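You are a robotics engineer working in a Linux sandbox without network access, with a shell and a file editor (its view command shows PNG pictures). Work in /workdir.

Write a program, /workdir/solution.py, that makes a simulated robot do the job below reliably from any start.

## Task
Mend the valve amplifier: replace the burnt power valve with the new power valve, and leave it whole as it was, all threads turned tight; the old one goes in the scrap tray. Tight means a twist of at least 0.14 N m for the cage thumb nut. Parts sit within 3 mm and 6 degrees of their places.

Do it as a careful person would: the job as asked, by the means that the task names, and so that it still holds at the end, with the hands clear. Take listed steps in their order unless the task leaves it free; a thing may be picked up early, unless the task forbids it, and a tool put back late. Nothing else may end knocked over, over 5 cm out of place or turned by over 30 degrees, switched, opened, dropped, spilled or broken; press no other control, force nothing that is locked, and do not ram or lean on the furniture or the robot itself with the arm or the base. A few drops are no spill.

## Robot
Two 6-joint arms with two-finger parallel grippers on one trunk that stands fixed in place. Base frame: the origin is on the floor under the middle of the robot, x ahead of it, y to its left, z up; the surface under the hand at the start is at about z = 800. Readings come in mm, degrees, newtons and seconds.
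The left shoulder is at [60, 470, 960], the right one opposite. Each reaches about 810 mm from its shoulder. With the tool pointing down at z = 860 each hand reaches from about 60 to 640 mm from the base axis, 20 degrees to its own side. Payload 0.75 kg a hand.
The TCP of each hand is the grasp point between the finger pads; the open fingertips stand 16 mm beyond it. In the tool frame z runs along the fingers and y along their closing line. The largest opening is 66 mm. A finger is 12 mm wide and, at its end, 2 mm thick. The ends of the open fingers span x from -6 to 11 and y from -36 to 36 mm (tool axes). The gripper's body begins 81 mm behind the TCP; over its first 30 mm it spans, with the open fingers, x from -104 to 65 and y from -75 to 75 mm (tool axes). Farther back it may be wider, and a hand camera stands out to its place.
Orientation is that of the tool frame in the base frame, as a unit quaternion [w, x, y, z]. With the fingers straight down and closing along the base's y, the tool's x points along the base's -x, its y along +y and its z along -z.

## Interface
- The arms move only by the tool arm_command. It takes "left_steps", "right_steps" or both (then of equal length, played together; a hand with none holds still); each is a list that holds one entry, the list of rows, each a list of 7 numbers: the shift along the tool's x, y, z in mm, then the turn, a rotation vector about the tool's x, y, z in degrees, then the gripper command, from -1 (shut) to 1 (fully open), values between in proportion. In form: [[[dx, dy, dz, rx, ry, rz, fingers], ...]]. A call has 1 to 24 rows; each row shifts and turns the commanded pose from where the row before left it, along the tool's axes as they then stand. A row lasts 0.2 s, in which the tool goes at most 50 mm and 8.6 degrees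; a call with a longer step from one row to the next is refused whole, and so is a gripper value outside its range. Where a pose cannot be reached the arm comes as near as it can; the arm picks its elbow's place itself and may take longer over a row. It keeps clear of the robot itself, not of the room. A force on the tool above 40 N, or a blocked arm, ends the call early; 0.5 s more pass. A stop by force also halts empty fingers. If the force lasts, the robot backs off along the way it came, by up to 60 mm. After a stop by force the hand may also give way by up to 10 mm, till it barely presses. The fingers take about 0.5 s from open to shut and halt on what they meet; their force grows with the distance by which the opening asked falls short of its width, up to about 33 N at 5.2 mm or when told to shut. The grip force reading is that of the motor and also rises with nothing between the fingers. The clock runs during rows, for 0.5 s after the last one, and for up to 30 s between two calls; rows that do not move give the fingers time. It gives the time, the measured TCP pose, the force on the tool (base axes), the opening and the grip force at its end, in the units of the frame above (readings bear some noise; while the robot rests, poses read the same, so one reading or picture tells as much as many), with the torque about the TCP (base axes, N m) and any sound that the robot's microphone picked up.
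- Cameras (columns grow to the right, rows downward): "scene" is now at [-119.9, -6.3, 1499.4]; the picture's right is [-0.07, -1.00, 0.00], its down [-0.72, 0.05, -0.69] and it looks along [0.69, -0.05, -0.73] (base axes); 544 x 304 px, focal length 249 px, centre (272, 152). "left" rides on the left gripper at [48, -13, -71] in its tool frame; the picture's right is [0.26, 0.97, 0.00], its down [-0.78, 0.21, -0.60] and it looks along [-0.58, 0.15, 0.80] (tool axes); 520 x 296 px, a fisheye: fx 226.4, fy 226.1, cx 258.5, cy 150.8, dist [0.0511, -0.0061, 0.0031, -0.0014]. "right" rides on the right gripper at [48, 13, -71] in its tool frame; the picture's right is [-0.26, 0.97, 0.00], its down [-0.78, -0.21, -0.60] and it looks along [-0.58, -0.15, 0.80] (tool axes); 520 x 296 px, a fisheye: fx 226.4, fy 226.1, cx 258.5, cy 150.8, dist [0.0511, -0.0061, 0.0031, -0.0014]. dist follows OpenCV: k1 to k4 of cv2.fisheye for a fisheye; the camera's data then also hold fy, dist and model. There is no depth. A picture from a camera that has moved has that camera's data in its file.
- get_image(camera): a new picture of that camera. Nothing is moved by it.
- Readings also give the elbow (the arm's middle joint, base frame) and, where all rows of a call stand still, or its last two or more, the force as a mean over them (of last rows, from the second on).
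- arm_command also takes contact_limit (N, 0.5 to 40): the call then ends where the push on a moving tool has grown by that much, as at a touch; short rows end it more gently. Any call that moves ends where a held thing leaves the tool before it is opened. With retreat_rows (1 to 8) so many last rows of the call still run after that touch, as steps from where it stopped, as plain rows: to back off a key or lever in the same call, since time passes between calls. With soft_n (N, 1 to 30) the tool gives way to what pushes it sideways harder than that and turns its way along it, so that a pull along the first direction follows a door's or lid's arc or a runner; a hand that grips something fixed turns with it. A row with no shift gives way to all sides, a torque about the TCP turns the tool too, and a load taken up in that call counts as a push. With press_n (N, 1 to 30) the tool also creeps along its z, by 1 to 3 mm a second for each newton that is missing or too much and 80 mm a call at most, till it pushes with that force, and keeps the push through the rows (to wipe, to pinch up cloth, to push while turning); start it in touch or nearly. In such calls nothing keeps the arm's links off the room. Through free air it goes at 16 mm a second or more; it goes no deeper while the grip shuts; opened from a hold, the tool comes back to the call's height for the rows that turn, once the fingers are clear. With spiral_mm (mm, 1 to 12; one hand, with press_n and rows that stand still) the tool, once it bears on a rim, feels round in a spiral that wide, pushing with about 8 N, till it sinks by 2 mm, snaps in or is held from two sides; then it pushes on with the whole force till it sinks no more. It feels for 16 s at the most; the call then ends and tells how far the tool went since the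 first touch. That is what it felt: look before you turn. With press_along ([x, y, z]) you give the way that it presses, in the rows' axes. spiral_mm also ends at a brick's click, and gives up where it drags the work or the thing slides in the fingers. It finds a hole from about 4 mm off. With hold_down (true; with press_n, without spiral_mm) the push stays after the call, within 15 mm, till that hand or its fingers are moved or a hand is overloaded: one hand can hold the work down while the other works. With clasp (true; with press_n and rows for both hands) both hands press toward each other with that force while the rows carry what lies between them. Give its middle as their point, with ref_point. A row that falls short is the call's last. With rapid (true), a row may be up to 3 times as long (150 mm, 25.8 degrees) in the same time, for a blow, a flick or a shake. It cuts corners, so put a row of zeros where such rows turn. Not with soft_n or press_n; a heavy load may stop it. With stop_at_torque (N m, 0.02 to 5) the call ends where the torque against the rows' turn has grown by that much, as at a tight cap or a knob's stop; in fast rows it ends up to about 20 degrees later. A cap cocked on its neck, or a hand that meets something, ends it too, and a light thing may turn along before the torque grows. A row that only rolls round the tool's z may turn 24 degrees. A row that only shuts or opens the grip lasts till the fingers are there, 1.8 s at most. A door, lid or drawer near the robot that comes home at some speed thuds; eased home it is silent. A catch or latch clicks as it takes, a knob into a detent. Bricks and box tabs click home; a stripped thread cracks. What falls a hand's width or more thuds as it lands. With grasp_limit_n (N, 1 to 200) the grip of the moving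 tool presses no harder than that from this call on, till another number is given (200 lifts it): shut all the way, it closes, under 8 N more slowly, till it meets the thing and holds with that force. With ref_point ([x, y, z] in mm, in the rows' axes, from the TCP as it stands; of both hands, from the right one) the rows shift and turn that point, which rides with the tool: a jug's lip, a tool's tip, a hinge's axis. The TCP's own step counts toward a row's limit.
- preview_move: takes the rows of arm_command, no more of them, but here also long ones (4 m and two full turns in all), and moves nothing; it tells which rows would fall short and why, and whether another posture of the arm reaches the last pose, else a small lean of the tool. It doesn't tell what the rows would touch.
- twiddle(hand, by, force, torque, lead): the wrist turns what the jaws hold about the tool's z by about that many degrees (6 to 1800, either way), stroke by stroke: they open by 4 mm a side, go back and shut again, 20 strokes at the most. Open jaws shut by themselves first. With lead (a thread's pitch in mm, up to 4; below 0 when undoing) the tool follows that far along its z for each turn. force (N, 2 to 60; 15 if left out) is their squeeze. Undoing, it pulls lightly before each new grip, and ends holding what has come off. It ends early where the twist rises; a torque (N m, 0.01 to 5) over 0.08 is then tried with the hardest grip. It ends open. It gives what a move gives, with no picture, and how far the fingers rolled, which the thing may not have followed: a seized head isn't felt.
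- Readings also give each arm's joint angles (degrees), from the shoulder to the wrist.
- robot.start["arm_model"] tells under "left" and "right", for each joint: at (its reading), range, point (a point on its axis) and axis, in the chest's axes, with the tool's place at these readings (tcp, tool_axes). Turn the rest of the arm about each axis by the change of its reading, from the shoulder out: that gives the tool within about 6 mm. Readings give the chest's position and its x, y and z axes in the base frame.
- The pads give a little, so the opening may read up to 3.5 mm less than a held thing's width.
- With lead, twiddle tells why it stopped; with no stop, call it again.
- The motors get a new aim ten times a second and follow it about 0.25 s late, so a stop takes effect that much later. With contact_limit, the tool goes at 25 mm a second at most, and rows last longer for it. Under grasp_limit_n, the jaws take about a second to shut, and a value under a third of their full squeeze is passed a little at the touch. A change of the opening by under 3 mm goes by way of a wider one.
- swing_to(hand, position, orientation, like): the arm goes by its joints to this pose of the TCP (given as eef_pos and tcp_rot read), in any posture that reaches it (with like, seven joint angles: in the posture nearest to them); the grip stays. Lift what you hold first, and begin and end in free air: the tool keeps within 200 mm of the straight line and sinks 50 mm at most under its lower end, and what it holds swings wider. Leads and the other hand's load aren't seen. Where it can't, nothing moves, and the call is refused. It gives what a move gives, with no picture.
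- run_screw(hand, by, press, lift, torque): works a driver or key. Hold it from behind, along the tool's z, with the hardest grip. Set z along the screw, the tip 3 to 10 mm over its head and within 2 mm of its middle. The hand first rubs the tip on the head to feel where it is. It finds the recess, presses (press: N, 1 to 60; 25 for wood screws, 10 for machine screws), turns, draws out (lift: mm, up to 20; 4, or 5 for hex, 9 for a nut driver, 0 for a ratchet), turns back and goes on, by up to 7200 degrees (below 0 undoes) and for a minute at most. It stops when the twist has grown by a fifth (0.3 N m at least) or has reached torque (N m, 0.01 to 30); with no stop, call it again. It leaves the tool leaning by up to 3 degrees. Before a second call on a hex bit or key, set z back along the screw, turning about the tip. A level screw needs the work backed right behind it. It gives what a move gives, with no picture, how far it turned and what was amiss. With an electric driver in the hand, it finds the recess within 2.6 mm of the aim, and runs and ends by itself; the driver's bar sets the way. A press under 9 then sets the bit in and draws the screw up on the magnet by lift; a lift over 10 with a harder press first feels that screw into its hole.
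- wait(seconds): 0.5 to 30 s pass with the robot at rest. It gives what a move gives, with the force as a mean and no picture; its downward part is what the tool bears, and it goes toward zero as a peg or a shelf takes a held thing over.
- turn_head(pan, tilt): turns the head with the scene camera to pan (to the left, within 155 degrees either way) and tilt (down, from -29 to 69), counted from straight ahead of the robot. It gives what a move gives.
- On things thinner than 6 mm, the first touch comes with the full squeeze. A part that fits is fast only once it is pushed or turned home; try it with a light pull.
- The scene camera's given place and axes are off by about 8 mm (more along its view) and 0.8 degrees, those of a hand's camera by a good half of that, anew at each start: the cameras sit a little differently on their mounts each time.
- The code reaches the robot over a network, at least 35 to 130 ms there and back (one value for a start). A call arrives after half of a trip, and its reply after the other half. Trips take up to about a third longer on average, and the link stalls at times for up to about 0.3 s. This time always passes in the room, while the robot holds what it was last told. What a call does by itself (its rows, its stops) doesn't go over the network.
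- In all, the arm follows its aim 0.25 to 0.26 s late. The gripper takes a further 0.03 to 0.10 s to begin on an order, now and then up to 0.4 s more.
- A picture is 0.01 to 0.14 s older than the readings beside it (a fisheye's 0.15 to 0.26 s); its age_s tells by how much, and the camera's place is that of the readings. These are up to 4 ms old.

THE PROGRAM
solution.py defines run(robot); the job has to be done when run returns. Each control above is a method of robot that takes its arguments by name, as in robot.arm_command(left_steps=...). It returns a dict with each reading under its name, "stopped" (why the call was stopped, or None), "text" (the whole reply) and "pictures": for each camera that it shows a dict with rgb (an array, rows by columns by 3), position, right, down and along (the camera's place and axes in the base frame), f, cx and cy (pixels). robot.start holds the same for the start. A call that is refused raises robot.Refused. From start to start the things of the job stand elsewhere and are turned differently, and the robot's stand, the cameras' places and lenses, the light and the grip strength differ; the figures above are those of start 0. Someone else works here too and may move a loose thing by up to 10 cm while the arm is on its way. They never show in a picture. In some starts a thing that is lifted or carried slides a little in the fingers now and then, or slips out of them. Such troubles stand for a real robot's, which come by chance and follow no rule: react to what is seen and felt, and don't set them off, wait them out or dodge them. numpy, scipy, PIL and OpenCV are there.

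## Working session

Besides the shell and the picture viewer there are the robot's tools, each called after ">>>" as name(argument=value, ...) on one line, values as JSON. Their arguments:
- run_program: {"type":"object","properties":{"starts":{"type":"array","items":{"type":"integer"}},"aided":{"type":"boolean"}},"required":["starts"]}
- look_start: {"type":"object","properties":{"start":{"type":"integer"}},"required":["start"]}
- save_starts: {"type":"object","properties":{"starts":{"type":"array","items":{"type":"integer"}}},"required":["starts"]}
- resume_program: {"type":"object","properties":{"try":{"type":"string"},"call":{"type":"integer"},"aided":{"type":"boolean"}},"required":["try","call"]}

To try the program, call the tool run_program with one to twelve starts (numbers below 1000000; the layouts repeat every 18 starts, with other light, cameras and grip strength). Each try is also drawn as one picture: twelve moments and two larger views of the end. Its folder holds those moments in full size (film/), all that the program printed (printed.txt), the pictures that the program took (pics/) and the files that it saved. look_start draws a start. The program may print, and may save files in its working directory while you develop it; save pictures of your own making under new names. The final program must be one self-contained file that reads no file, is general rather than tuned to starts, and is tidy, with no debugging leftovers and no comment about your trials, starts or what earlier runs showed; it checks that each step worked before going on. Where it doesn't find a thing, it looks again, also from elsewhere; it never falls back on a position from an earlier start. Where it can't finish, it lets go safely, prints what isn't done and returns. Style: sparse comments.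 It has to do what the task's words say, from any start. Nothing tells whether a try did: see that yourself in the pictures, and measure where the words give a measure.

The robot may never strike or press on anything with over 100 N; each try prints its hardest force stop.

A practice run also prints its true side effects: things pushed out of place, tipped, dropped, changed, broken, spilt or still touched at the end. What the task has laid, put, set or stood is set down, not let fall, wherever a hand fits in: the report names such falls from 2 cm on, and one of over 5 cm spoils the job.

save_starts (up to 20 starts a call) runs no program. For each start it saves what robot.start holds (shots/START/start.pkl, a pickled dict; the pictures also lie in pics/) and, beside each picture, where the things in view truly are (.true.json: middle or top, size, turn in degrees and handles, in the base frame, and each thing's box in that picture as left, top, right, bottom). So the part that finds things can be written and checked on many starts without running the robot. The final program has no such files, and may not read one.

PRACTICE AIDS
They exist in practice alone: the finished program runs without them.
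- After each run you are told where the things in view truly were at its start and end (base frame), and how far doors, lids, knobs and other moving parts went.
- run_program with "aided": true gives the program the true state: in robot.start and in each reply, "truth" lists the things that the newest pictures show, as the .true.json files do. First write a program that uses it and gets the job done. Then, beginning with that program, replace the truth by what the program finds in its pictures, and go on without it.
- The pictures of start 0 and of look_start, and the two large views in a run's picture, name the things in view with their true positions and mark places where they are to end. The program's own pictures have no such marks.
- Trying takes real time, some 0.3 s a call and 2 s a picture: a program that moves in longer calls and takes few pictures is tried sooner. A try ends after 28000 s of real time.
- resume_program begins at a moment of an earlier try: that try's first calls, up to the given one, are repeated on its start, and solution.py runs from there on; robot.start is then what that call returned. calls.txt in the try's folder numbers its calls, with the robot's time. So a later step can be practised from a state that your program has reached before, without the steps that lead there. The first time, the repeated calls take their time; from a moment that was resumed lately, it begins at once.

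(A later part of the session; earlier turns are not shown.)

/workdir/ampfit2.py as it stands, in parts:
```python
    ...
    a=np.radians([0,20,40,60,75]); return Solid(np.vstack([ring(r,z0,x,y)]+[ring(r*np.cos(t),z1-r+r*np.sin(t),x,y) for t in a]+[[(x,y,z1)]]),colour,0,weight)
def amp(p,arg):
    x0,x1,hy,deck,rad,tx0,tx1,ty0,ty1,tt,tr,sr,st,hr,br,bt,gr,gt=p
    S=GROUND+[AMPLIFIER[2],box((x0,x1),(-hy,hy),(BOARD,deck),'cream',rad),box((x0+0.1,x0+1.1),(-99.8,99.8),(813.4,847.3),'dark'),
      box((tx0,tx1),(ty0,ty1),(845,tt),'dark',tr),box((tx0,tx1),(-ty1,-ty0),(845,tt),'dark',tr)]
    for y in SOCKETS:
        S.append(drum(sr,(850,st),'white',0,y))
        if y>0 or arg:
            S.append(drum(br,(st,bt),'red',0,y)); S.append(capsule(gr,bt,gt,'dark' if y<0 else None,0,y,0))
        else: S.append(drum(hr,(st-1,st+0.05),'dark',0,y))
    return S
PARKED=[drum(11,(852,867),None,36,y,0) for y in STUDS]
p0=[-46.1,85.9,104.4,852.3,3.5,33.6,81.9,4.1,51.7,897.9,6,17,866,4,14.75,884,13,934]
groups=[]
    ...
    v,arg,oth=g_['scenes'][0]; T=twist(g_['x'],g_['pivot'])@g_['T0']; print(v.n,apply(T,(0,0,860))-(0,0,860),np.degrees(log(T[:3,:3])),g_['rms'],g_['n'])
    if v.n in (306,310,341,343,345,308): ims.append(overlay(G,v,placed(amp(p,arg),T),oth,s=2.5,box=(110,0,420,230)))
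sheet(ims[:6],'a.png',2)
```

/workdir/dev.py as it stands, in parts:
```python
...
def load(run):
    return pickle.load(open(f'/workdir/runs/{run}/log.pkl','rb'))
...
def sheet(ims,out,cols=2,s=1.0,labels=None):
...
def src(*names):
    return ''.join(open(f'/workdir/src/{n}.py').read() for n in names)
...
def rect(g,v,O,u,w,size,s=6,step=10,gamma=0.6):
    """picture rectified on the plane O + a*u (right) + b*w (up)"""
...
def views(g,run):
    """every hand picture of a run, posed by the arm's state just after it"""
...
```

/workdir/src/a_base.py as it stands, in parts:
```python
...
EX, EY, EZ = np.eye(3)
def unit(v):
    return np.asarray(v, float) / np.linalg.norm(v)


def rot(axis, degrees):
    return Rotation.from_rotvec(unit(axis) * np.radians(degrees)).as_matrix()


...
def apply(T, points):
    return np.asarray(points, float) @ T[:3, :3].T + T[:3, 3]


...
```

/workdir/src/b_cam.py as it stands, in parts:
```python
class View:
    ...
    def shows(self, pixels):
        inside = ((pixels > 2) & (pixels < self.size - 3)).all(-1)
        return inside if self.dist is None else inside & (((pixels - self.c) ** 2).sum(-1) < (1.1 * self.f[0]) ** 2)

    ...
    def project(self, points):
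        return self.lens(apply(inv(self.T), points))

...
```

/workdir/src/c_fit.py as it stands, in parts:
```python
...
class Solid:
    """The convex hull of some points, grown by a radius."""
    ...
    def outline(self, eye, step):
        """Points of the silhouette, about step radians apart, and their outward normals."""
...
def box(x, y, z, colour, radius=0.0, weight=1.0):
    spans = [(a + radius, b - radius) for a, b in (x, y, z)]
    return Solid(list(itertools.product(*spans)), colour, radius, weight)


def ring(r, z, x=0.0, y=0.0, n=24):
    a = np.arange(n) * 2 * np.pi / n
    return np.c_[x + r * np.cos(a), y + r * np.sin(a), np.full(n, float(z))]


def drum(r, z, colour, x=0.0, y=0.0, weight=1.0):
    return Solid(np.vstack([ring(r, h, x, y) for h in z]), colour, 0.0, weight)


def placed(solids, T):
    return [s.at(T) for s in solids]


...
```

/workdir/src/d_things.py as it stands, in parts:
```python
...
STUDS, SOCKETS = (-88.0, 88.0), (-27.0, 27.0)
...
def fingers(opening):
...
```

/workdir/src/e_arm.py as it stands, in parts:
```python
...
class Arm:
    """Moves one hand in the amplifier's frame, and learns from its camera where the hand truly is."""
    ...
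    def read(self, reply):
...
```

View /workdir/tmp/a.png

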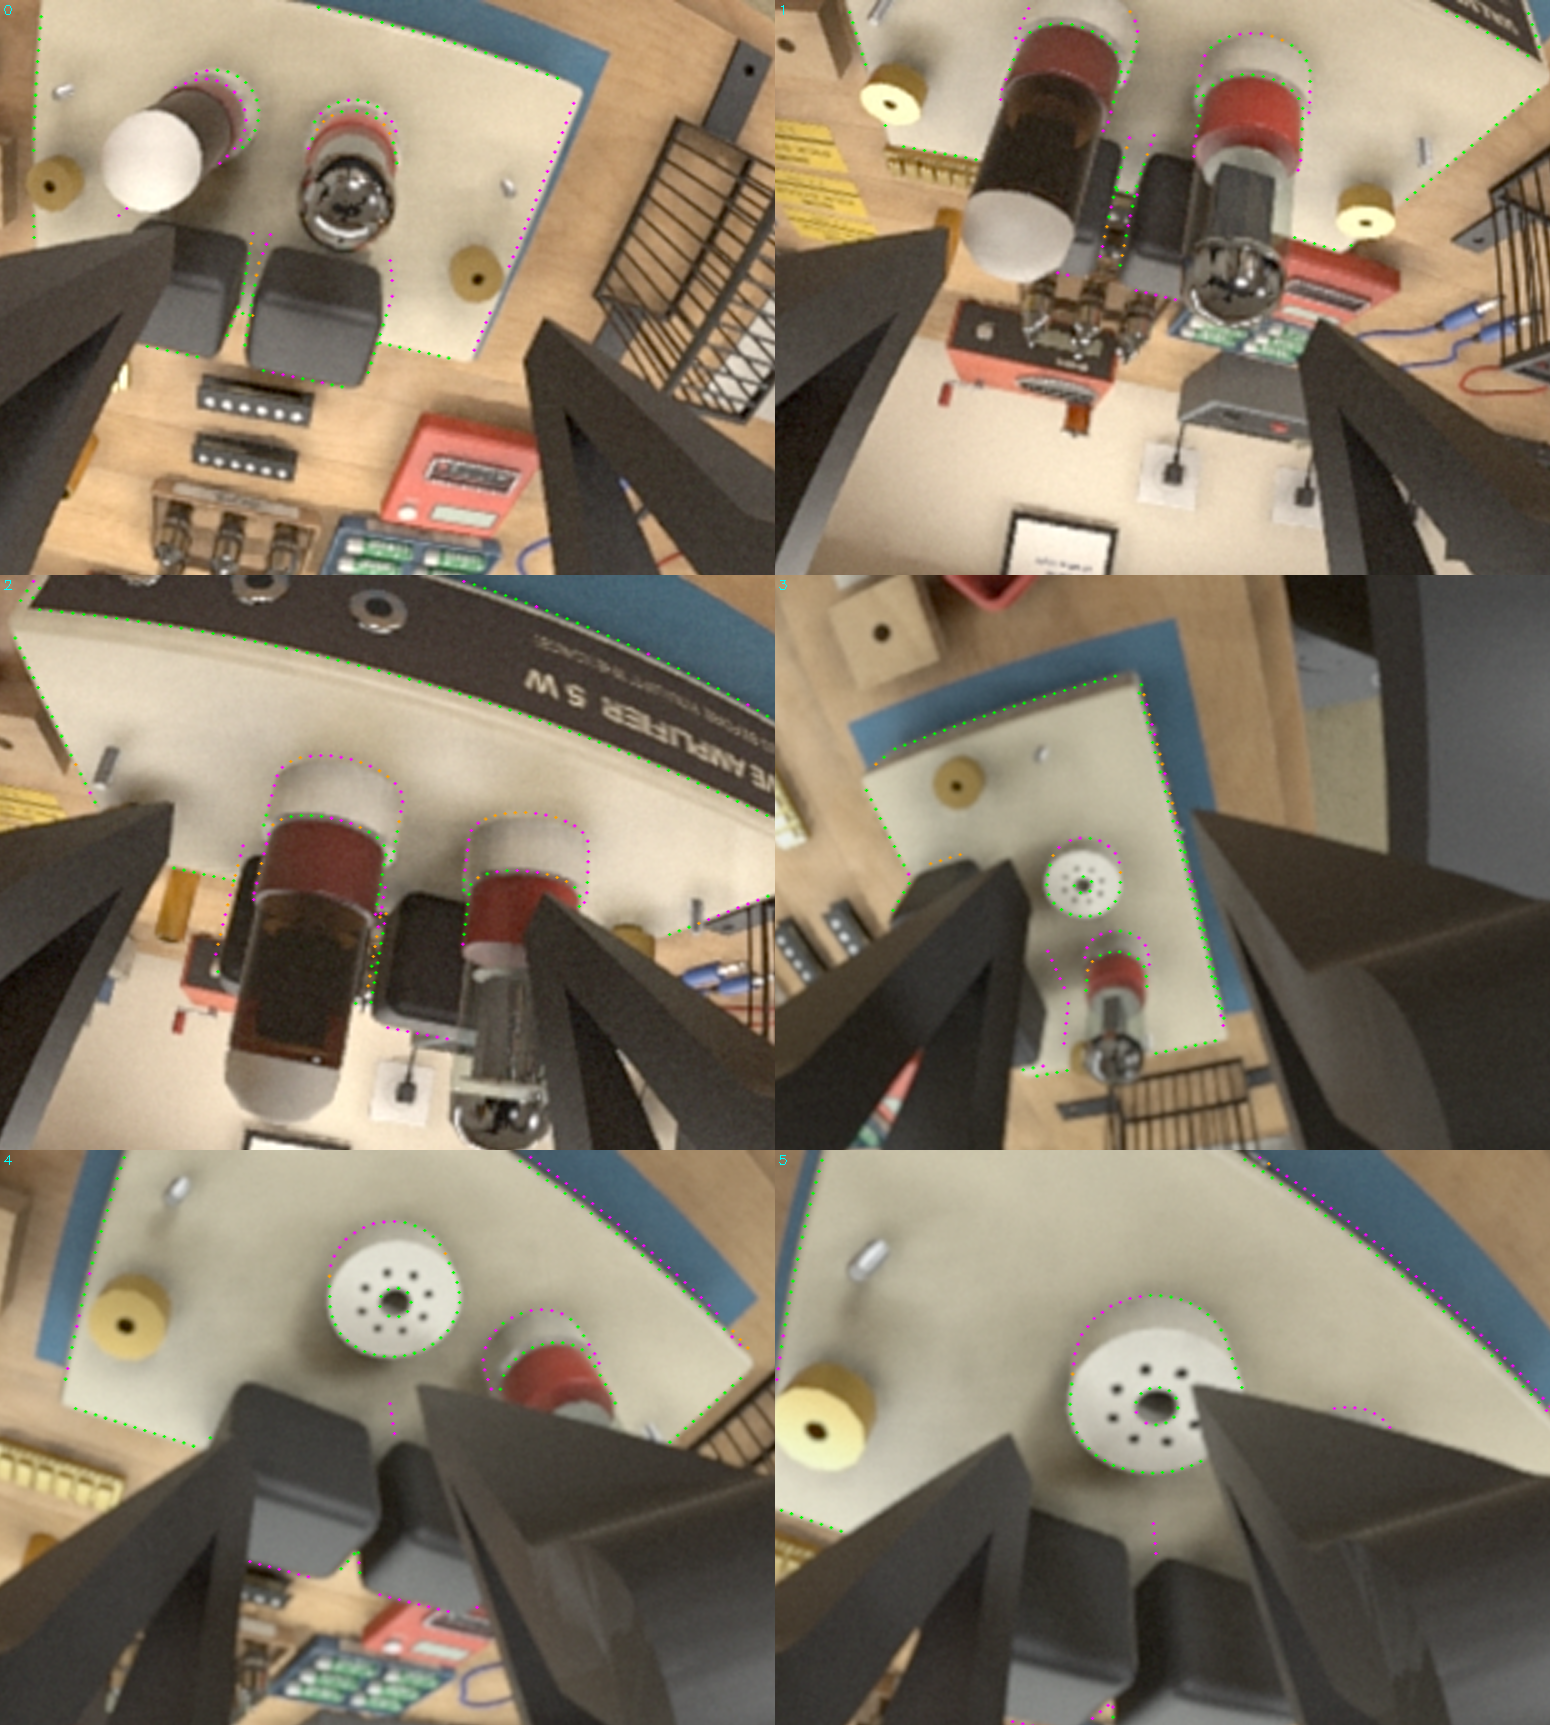

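```bash
cd /workdir && python3 - <<'EOF'
s=open('ampfit2.py').read()
s=s.replace("box((tx0,tx1),(ty0,ty1),(845,tt),'dark',tr),box((tx0,tx1),(-ty1,-ty0),(845,tt),'dark',tr)]","can((tx0,tx1),(ty0,ty1),(deck,tt),tr),can((tx0,tx1),(-ty1,-ty0),(deck,tt),tr)]")
s=s.replace("def amp(","""def can(x,y,z,r):
    return Solid(np.vstack([ring(r*np.cos(t),h,a,b,12) for a in (x[0]+r,x[1]-r) for b in (y[0]+r,y[1]-r) for t,h in ((0,z[0]),(0,z[1]-r),(0.8,z[1]-0.28*r),(1.4,z[1]))]),'dark')
def amp(""")
s=s.replace("[-46.1,85.9,104.4,852.3,3.5,33.6,81.9,4.1,51.7,897.9,6,17,866,4,14.75,884,13,934]","[-46.9,85.3,104.4,852.3,4,33.6,81.9,4.1,51.7,897.9,6,16.8,865.4,4,14.9,884,13,934]")
s=s.replace("    if v.n in (306,310","""    if v.n in (306,343,345,314,341):
        for y in STUDS:
            if v.shows(v.project(apply(T,(0,y,861)))): st.append(rect(G,v,apply(T,(0,y,861)),-T[:3,1],T[:3,0],(20,20),14,1))
    if v.n in (306,310""").replace("ims=[]","ims=[];st=[]")
s+="""
sheet(st,'b.png',4)
BODY=[box((-40,35),(-75,75),(-140,-81),'dark'),box((-104,-30),(-26,26),(-135,-81),'dark'),box((30,66),(-25,25),(-111,-66),'dark'),drum(35,(-200,-140),'dark')]
ims=[]
for n in (350,352,354):
    v=V[n]; S=pickle.loads(pickle.load(open('runs/013_start0/state.pkl','rb'))[n])['left']
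    class R: start=load('013_start0')['start']
    a=Arm(R,'left'); vars(a).update(S)
    im=cv2.resize((255*(v.rgb/255)**0.5).astype(np.uint8),None,fx=5,fy=5,interpolation=cv2.INTER_CUBIC)
    for s_ in placed(BODY+fingers(26),a.tool):
        for p_ in v.project(s_.outline(v.T[:3,3],0.008)[0]): cv2.circle(im,(int(p_[0]*5+2),int(p_[1]*5+2)),1,(0,255,0),-1)
    ims.append(im[600:,950:1750])
sheet(ims,'c.png',3)
"""
open('ampfit2.py','w').write(s)
EOF
python3 ampfit2.py | tail -13; python3 -c "
import pickle
m=pickle.load(open('shots/0/start.pkl','rb'))['arm_model']; print(m['left']['range'],m['right']['range'])"
```

```text
2.5 1171 med 0.20 [-47.2  85.  104.5 852.3   4.7  34.   81.7   4.3  51.7 896.9   4.9  16.8 865.    4.   14.8 883.8  13.  934. ]
2.5 1168 med 0.20 [-47.2  85.  104.5 852.3   4.7  33.9  81.7   4.3  51.7 896.9   4.9  16.8 865.    4.1  14.8 883.8  13.  934. ]
[-47.17  84.96 104.49 852.33   4.68  33.91  81.72   4.32  51.7  896.87   4.86  16.83 865.02   4.05  14.84 883.79  13.   934.  ] [0.18 0.49 0.3  0.18 0.63 0.55 0.41 0.12 0.23 0.5  0.5  0.09 0.23 0.14 0.12 1.56 0.   0.  ]
306 [ 0.38 -0.34 -0.27] [-0.05 -1.07  0.08] 0.16758125963160314 105
308 [0.97 0.1  0.94] [-0.15  0.37  0.24] 0.25638332631585664 111
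310 [0.72 0.17 0.67] [-0.11 -0.56 -0.11] 0.18749539982989855 205
314 [ 0.56 -0.35  0.17] [ 0.14 -0.38  0.18] 0.1515041567111175 107
319 [ 0.56 -0.38  0.12] [-0.02 -0.38  0.19] 0.25071688013249377 98
341 [1.15 0.48 0.51] [-0.53 -1.7  -0.44] 0.31265736838219854 151
343 [1.07 0.18 0.82] [-0.31  0.29 -0.06] 0.14225684443330616 133
345 [ 1.08 -0.05  0.99] [0.19 0.17 0.01] 0.15596083115861537 107
350 [ 2.29 -1.52 -1.36] [-0.66 -0.05 -0.54] 0.15545557078286332 75
352 [ 1.79 -1.73 -1.75] [-0.66 -0.03 -0.5 ] 0.16759167841205685 76
[[-175.0, 175.0], [-104.0, 70.0], [0.0, 0.0], [2.0, 178.0], [-175.0, 175.0], [-105.0, 126.0], [-175.0, 175.0]] [[-175.0, 175.0], [-104.0, 70.0], [0.0, 0.0], [2.0, 178.0], [-175.0, 175.0], [-105.0, 126.0], [-175.0, 175.0]]
```

View /workdir/tmp/b.png

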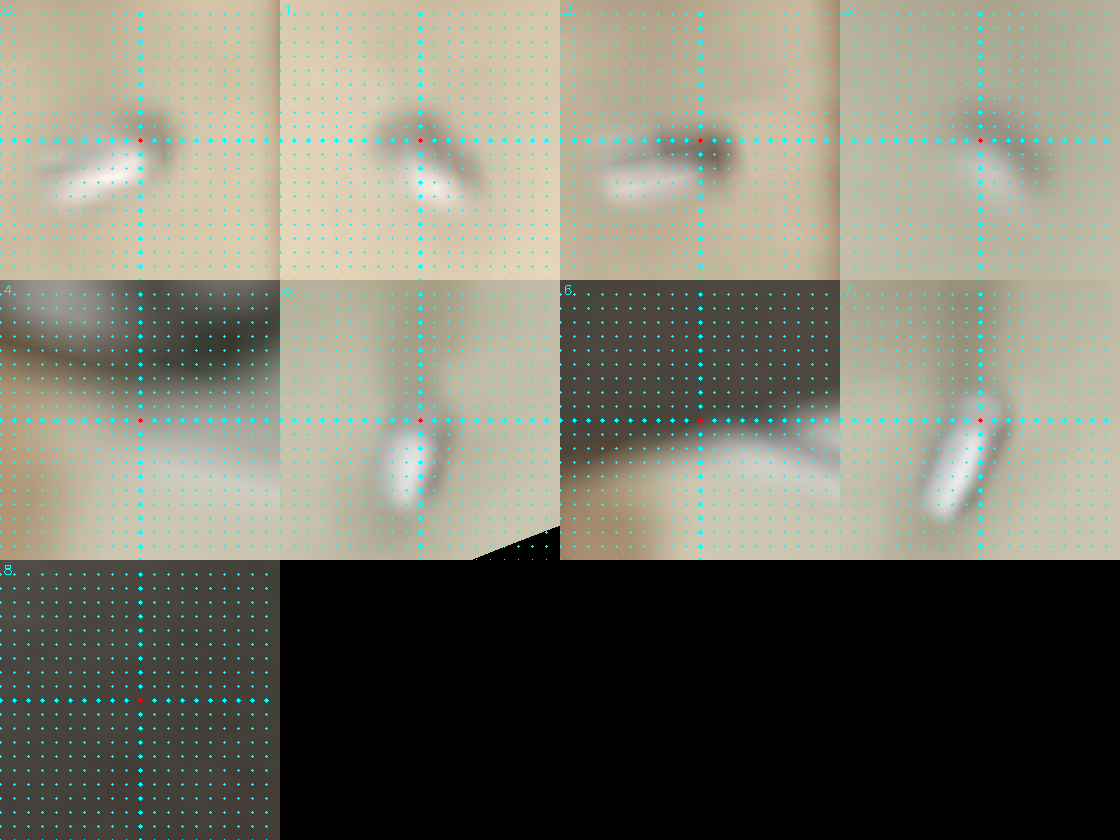

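View /workdir/tmp/c.png

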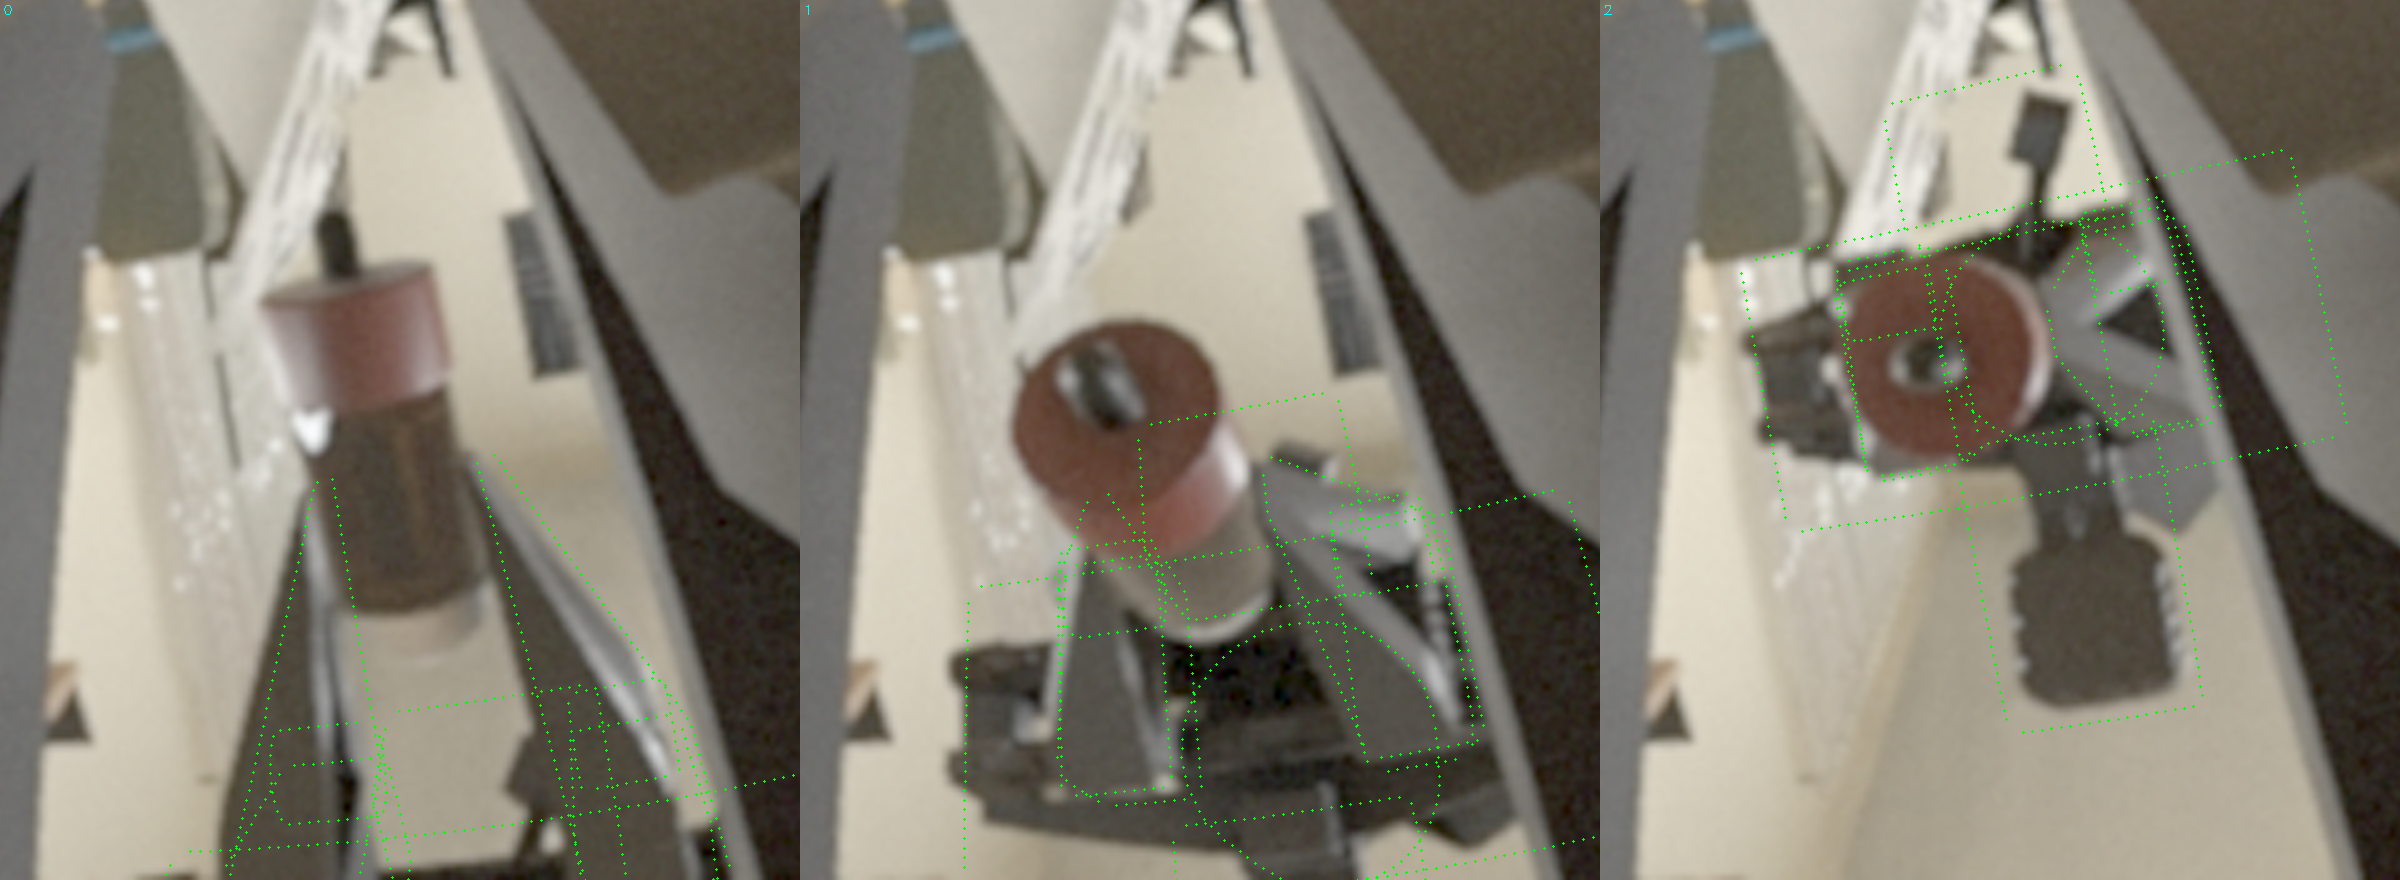

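```bash
cd /workdir && cat src/x_exp4.py src/x_exp5.py; sed 's/sag.*F \[/F [/; s/np.float64//' runs/008*/notes.txt | cut -c1-140 | tail -50; python3 - <<'EOF'
import json,glob
for s in range(18):
    t=json.load(open(glob.glob(f'/workdir/shots/{s}/pics/*scene.true.json')[0]))['things']
    print(s,[(x['centre'][2],x['tilt'],x['foot_top_z']) for x in t if x['name']=='power valve' and x['centre'][2]<880],end='; ')
EOF
```

```text
RESUME = ('007_start0', 163)
def strokes(a, C, sg, n, pat, shut=17, op=27):
    o, s = op / 33 - 1, shut / 33 - 1
    P = {'B': ([-15, 0, 14.5, 15, 0, -14.5], [s, s, s, o, o, o]),
         'C': ([-15, -14.7, 0, 14.7, 15, 14.8, 0, -14.8], [s, s, s, s, o, o, o, o]),
         'D': ([-15, -14.7, 0, 14.7, 15, 14.8, 0, -14.8], [o, s, s, s, s, o, o, o]),
         'E': ([-14.7, -15, -15, 0, 14.7, 15, 15, 0], [o, o, s, s, s, s, o, o])}[pat]
    t0 = a.reply['clock']
    st = a.send([roll(C, -15 * sg)] + [roll(C, sg * d) for d in P[0]] * n + [C], [o] + P[1] * n + [o])
    t = a.reply['clock'] - t0
    a.look(BARE + CAGE); note('strokes', pat, sg, n, st, round(t, 1), a.tool[:3, 3], a.force, a.torque, a.opening, nuts()[0])
def run(robot):
    arms = {s: Arm(robot, s) for s in SIDES}; a = arms['left']
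    L = pickle.load(open('/workdir/runs/007_start0/log.pkl', 'rb'))['log']; e = [e for e in L if e['kind'] == 'look'][-1]
    a.errors = e['errors']; a.nominal_stand = pose((-355, -80, 0)); a.q = e['q']; a.seen_at = a.q
    a.cov = block_diag(np.eye(6) * 0.04, spread(1, 0.3), spread(0.2, 0.05)); a.jaws = 28 / 33 - 1; a.sag = np.array([0, 1.2, .3, 0, .1, 0]); a.swing(a.q)
    a.look(BARE + CAGE)
    G = hand((0, 88, 895), -90); a.move(G, within=0.6); show(a, G); a.look(BARE + CAGE)
    G = hand((0, 88, 882), -90); a.move(G, step=5, within=0.6); show(a, G); a.look(BARE + CAGE); note(nuts())
    a.grip(0); show(a, G, 'shut')
    for dz in (3, 6, 10):
        a.follow(a.line(pose((0, 0, dz)) @ G), free=False); show(a, G, 'pull')
        if a.force[2] < -8: break
    else:
        a.look(BARE + CAGE); note(nuts())
        a.move(hand((0, 88, 905), -90)); a.look(BARE + CAGE); note(nuts())
        a.move(hand((0, 120, 900), -90)); a.look(BARE + CAGE); note(nuts())
        a.move(hand((25, 105, 890), -90, -25)); a.look(BARE + CAGE); note(nuts())
        G = hand((0, 88, 892), -90); a.move(G, within=0.5); show(a, G); a.look(BARE + CAGE); note(nuts())
        for z in (887, 884, 882, 880):
            G = hand((0, 88, z), -90); a.follow(a.line(G), free=False); show(a, G, 'down')
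        a.look(BARE + CAGE); note(nuts())
        a.send([roll(a.command, 15)] * 2); show(a, G, 'turn'); a.grip(27); a.look(BARE + CAGE); note(nuts())
        for k, pat in enumerate('BCDEBCDE'):
            G = hand((0, 88, 882 - k * 0.5), -90); a.move(G, within=0.6); show(a, G)
            strokes(a, a.command, 1, 8, pat)
def run(robot):
    arms = begin(robot)
    a = arms['left']; mode = {80: 0, 180: 1, 130: 2}[round(truth(robot.start, 'valve cage')[0]['centre'][1])]
    for G in (hand((-40, 60, 1050)), hand((0, 88, 1000), -90)):
        a.travel(G); a.look(WHOLE)
    a.grip(30)
    G = hand((0, 88, 895), -90); a.move(G, within=0.8); a.look(WHOLE)
    G = hand((0, 88, 878), -90); a.move(G, step=5, within=0.6); show(a, G); a.look(WHOLE); note(nuts())
    C = a.command; o = 27 / 33 - 1
    def slow(sg, shut, n=1, step=3):
        for k in range(n):
            a.send([roll(C, -15 * sg)] * 3, [o] * 3); a.grip(shut); out = []; q0 = a.q[5]
            for d in range(step, 31, step):
                a.send([roll(C, sg * (d - 15))]); out.append((abs(a.q[5] - q0) - d, a.torque[2]))
                if 'sound' in a.reply['text'] or 'crack' in a.reply['text']: note(a.reply['text'][-200:])
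            note('slow', sg, shut, a.opening, a.reply['left_grip_force']); note(np.array(out).T); a.grip(27); a.picture(); note(nuts()[0])
    slow(-1, 0, 2)
    if mode == 0:
        slow(1, 0, 8)
    if mode == 1:
        slow(1, 19.5, 4); slow(1, 18.5, 2); slow(1, 17.5, 2); slow(-1, 0, 1)
    if mode == 2:
        for k in range(4):
            a.send([roll(C, -15)] * 3, [o] * 3); q = a.q
            r = robot.twiddle(hand='left', by=30, torque=0.2); a.read(r); note(r['text'].split('head pan')[1], a.q - q, a.opening); a.picture(); note(nuts()[0]); a.swing(q); C = roll(a.command, 15)
        slow(-1, 0, 1)
[[354.0, 169.0, 869.0, 9.0], [355.0, -7.0, 864.0, -90.0]]
[171] shut err [0.15 0.39 0.25] [ 0.04 -0.06 -0.38] F [-0.2  1.   0.2] [-0.03  0.18 -0.13] 20.3
[172] pull err [-0.15  0.19  1.06] [ 0.21  0.1  -0.06] F [ 0.4  0.4 -1.1] [-0.07 -0.06 -0.02] 20.3
[173] pull err [ 0.54 -0.14  4.46] [ 0.04  0.1  -0.06] F [ 0.3  0.  -2.3] [-0.1  -0.06 -0.03] 20.3
[174] pull err [ 0.25 -0.14  8.17] [0.21 0.1  0.1 ] F [ 1.  -1.3 -2.9] [-0.06 -0.13 -0.01] 20.3
  [175] look left True (95, (0.79), array([0.08, 0.05, 0.17]))
[[354.0, 168.0, 877.0, 10.0], [355.0, -7.0, 864.0, -90.0]]
  [177] look left True (98, (0.83), array([ 0.48,  0.39, -0.05]))
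[[355.0, 169.0, 890.0, 10.0], [355.0, -7.0, 864.0, -90.0]]
  [179] look left True (61, (0.65), array([ 0.12, -0.57,  0.38]))
[[354.0, 201.0, 886.0, 10.0], [355.0, -7.0, 864.0, -90.0]]
  [181] look left False False
[[380.0, 191.0, 887.0, 10.0], [355.0, -7.0, 864.0, -90.0]]
[189]  err [0.27 0.38 0.06] [ 0.19  0.14 -0.12] F [ 0.3 -0.9  0.1] [ 0.05  0.09 -0.04] 20.3
  [190] look left True (100, (0.83), array([ 0.03,  0.58, -0.26]))
[[355.0, 169.0, 879.0, 11.0], [355.0, -7.0, 864.0, -90.0]]
[191] down err [-0.65  0.65 -3.67] [0.24 0.27 0.37] F [ 1.2 -0.8  1.1] [0.06 0.07 0.01] 20.3
[192] down err [ 0.36 -0.06  1.47] [-0.17 -0.3  -0.28] F [ 2.1 -2.8 -1.7] [0.04 0.07 0.03] 20.3
[193] down err [-0.15  0.34 -0.1 ] [-0.09  0.11  0.05] F [-0.8  1.2 14. ] [ 0.11  0.1  -0.11] 20.3
[194] down err [-0.05  0.25  1.8 ] [-0.01  0.03  0.05] F [-2.3  2.4 19.4] [ 0.14  0.18 -0.07] 20.3
  [195] look left True (101, (0.8), array([-0.16, -0.22, -0.07]))
[[354.0, 169.0, 869.0, 12.0], [355.0, -7.0, 864.0, -90.0]]
[196] turn err [0.07 0.42 1.86] [  0.05  -0.1  -14.06] F [-0.9  2.3 15.3] [0.06 0.2  0.07] 20.3
  [198] look left True (116, (0.66), array([-0.02, -0.13, -0.05]))
[[354.0, 169.0, 869.0, -2.0], [355.0, -7.0, 864.0, -90.0]]
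[206]  err [0.49 0.27 0.12] [ 0.04 -0.05 -0.12] F [-0.1  0.   0.6] [-0.03 -0.03 -0.01] 27.4
  [210] look left True (67, (0.46), array([ 0.08, -0.13,  0.1 ]))
strokes B 1 8 None 12.0 [  0.73  87.8  883.05] [ 0.5 -0.9  0.2] [ 0.07  0.02 -0.04] 26.8 [355.0, 169.0, 869.0, -36.0]
[214]  err [ 0.33 -0.38  0.15] [-0.11 -0.05  0.38] F [-1.6  1.4 -0.4] [-0.04 -0.04  0.02] 26.8
  [218] look left True (77, (0.53), array([ 0.03, -0.11,  0.09]))
strokes C 1 8 None 15.2 [  0.51  87.64 882.89] [ 2.  -1.2  0.2] [0.04 0.09 0.  ] 26.6 [354.0, 169.0, 869.0, -76.0]
[225]  err [0.31 0.15 0.19] [-0.11 -0.22  0.41] F [-0.8  0.9 -0.1] [-0.01 -0.03  0.01] 26.6
  [229] look left False False
strokes D 1 8 None 14.9 [  0.3   88.04 881.9 ] [ 0.1 -0.7  0.4] [-0.01 -0.01  0.01] 26.8 [354.0, 169.0, 868.0, 72.0]
[233]  err [-0.09 -0.14  0.51] [ 0.05 -0.06 -0.24] F [ 0.3  0.5 -0.3] [-0.05 -0.06 -0.01] 26.8
  [237] look left True (108, (0.76), array([-0.05, -0.02,  0.05]))
strokes E 1 8 None 21.5 [ -0.09  87.76 881.68] [-0.6  1.9  0.2] [-0.04 -0.05  0.01] 27.5 [354.0, 169.0, 868.0, -149.0]
[238]  err [-0.38  0.37 -0.01] [0.14 0.01 0.07] F [-0.1  0.3 -1.1] [ 0.   -0.05  0.  ] 27.5
  [242] look left False False
strokes B 1 8 None 12.0 [ -0.3   87.45 880.58] [-0.4  0.3  0.6] [-0.04 -0.04 -0.03] 26.6 [354.0, 169.0, 868.0, -162.0]
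[243]  err [-0.09  0.07 -0.51] [0.14 0.01 0.07] F [ 0.6 -0.9  0.3] [0.03 0.03 0.  ] 26.6
  [247] look left True (60, (0.43), array([-0.28, -0.04, -0.04]))
strokes C 1 8 None 15.7 [ -0.39  87.69 879.5 ] [ 1.3 -0.9 -0.2] [0.06 0.01 0.02] 27.0 [354.0, 169.0, 868.0, 128.0]
[251]  err [-0.49  0.08  0.01] [-0.11  0.09  0.07] F [-0.8  1.5 -1.3] [-0.06 -0.05  0.02] 27.0
  [255] look left False False
strokes D 1 8 None 15.1 [ -0.68  88.49 879.72] [-2.5  1.7 -1.2] [-0.06 -0.05  0.03] 26.6 [354.0, 169.0, 867.0, -57.0]
[258]  err [-0.08  0.49 -0.18] [ 0.13  0.01 -0.25] F [-0.4 -0.1 -1.1] [0.06 0.05 0.02] 26.6
  [262] look left True (111, (0.77), array([-0.19,  0.12, -0.11]))
strokes E 1 8 None 22.0 [ -0.03  87.85 879.16] [ 1.2 -1.5  0.7] [ 0.06  0.06 -0.01] 27.5 [354.0, 169.0, 867.0, 92.0]
calls 262 cpu 2.9602027 clock 560.3
0 [(839.0, 0, [800.0, 879.0])]; 1 [(824.0, 92, [807.0, 840.0])]; 2 [(823.0, 92, [804.0, 842.0])]; 3 [(824.0, 92, [807.0, 840.0])]; 4 [(824.0, 92, [807.0, 840.0])]; 5 [(824.0, 92, [807.0, 840.0])]; 6 [(839.0, 0, [800.0, 879.0])]; 7 [(839.0, 0, [800.0, 879.0])]; 8 [(819.0, 103, [790.0, 848.0])]; 9 [(815.0, 94, [792.0, 839.0])]; 10 [(839.0, 0, [800.0, 879.0])]; 11 [(823.0, 93, [803.0, 843.0])]; 12 [(815.0, 91, [795.0, 835.0])]; 13 [(839.0, 0, [800.0, 879.0])]; 14 [(824.0, 92, [807.0, 840.0])]; 15 [(823.0, 93, [806.0, 841.0])]; 16 [(839.0, 0, [800.0, 879.0])]; 17 [(824.0, 92, [807.0, 840.0])]; 
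```

```bash
cd /workdir && cat > t.py <<'EOF'
from dev import *
exec(src('a_base','b_cam','c_fit','d_things','e_arm'))
G=globals()
V=views(G,'013_start0'); W=views(G,'011_start0'); U=views(G,'010_start0')
sheet([rect(G,V[343],(60,-170,825),-EY,EX,(100,100),5),rect(G,V[341],(60,-170,825),-EY,EX,(100,100),5),rect(G,U[6],(-3,-222,834),rot(EZ,120.5)@EX,rot(EZ,120.5)@EY,(150,125),4),rect(G,W[314],(-3,-222,834),rot(EZ,120.5)@EX,rot(EZ,120.5)@EY,(150,125),4),
 rect(G,V[350],(0,291,930),EX,EZ,(300,300),2,50),rect(G,V[341],(135,-223,840),unit([-1,1,0]),EZ,(100,100),5)],'a.png',3)
EOF
python3 t.py
```

```text
(no output)
```

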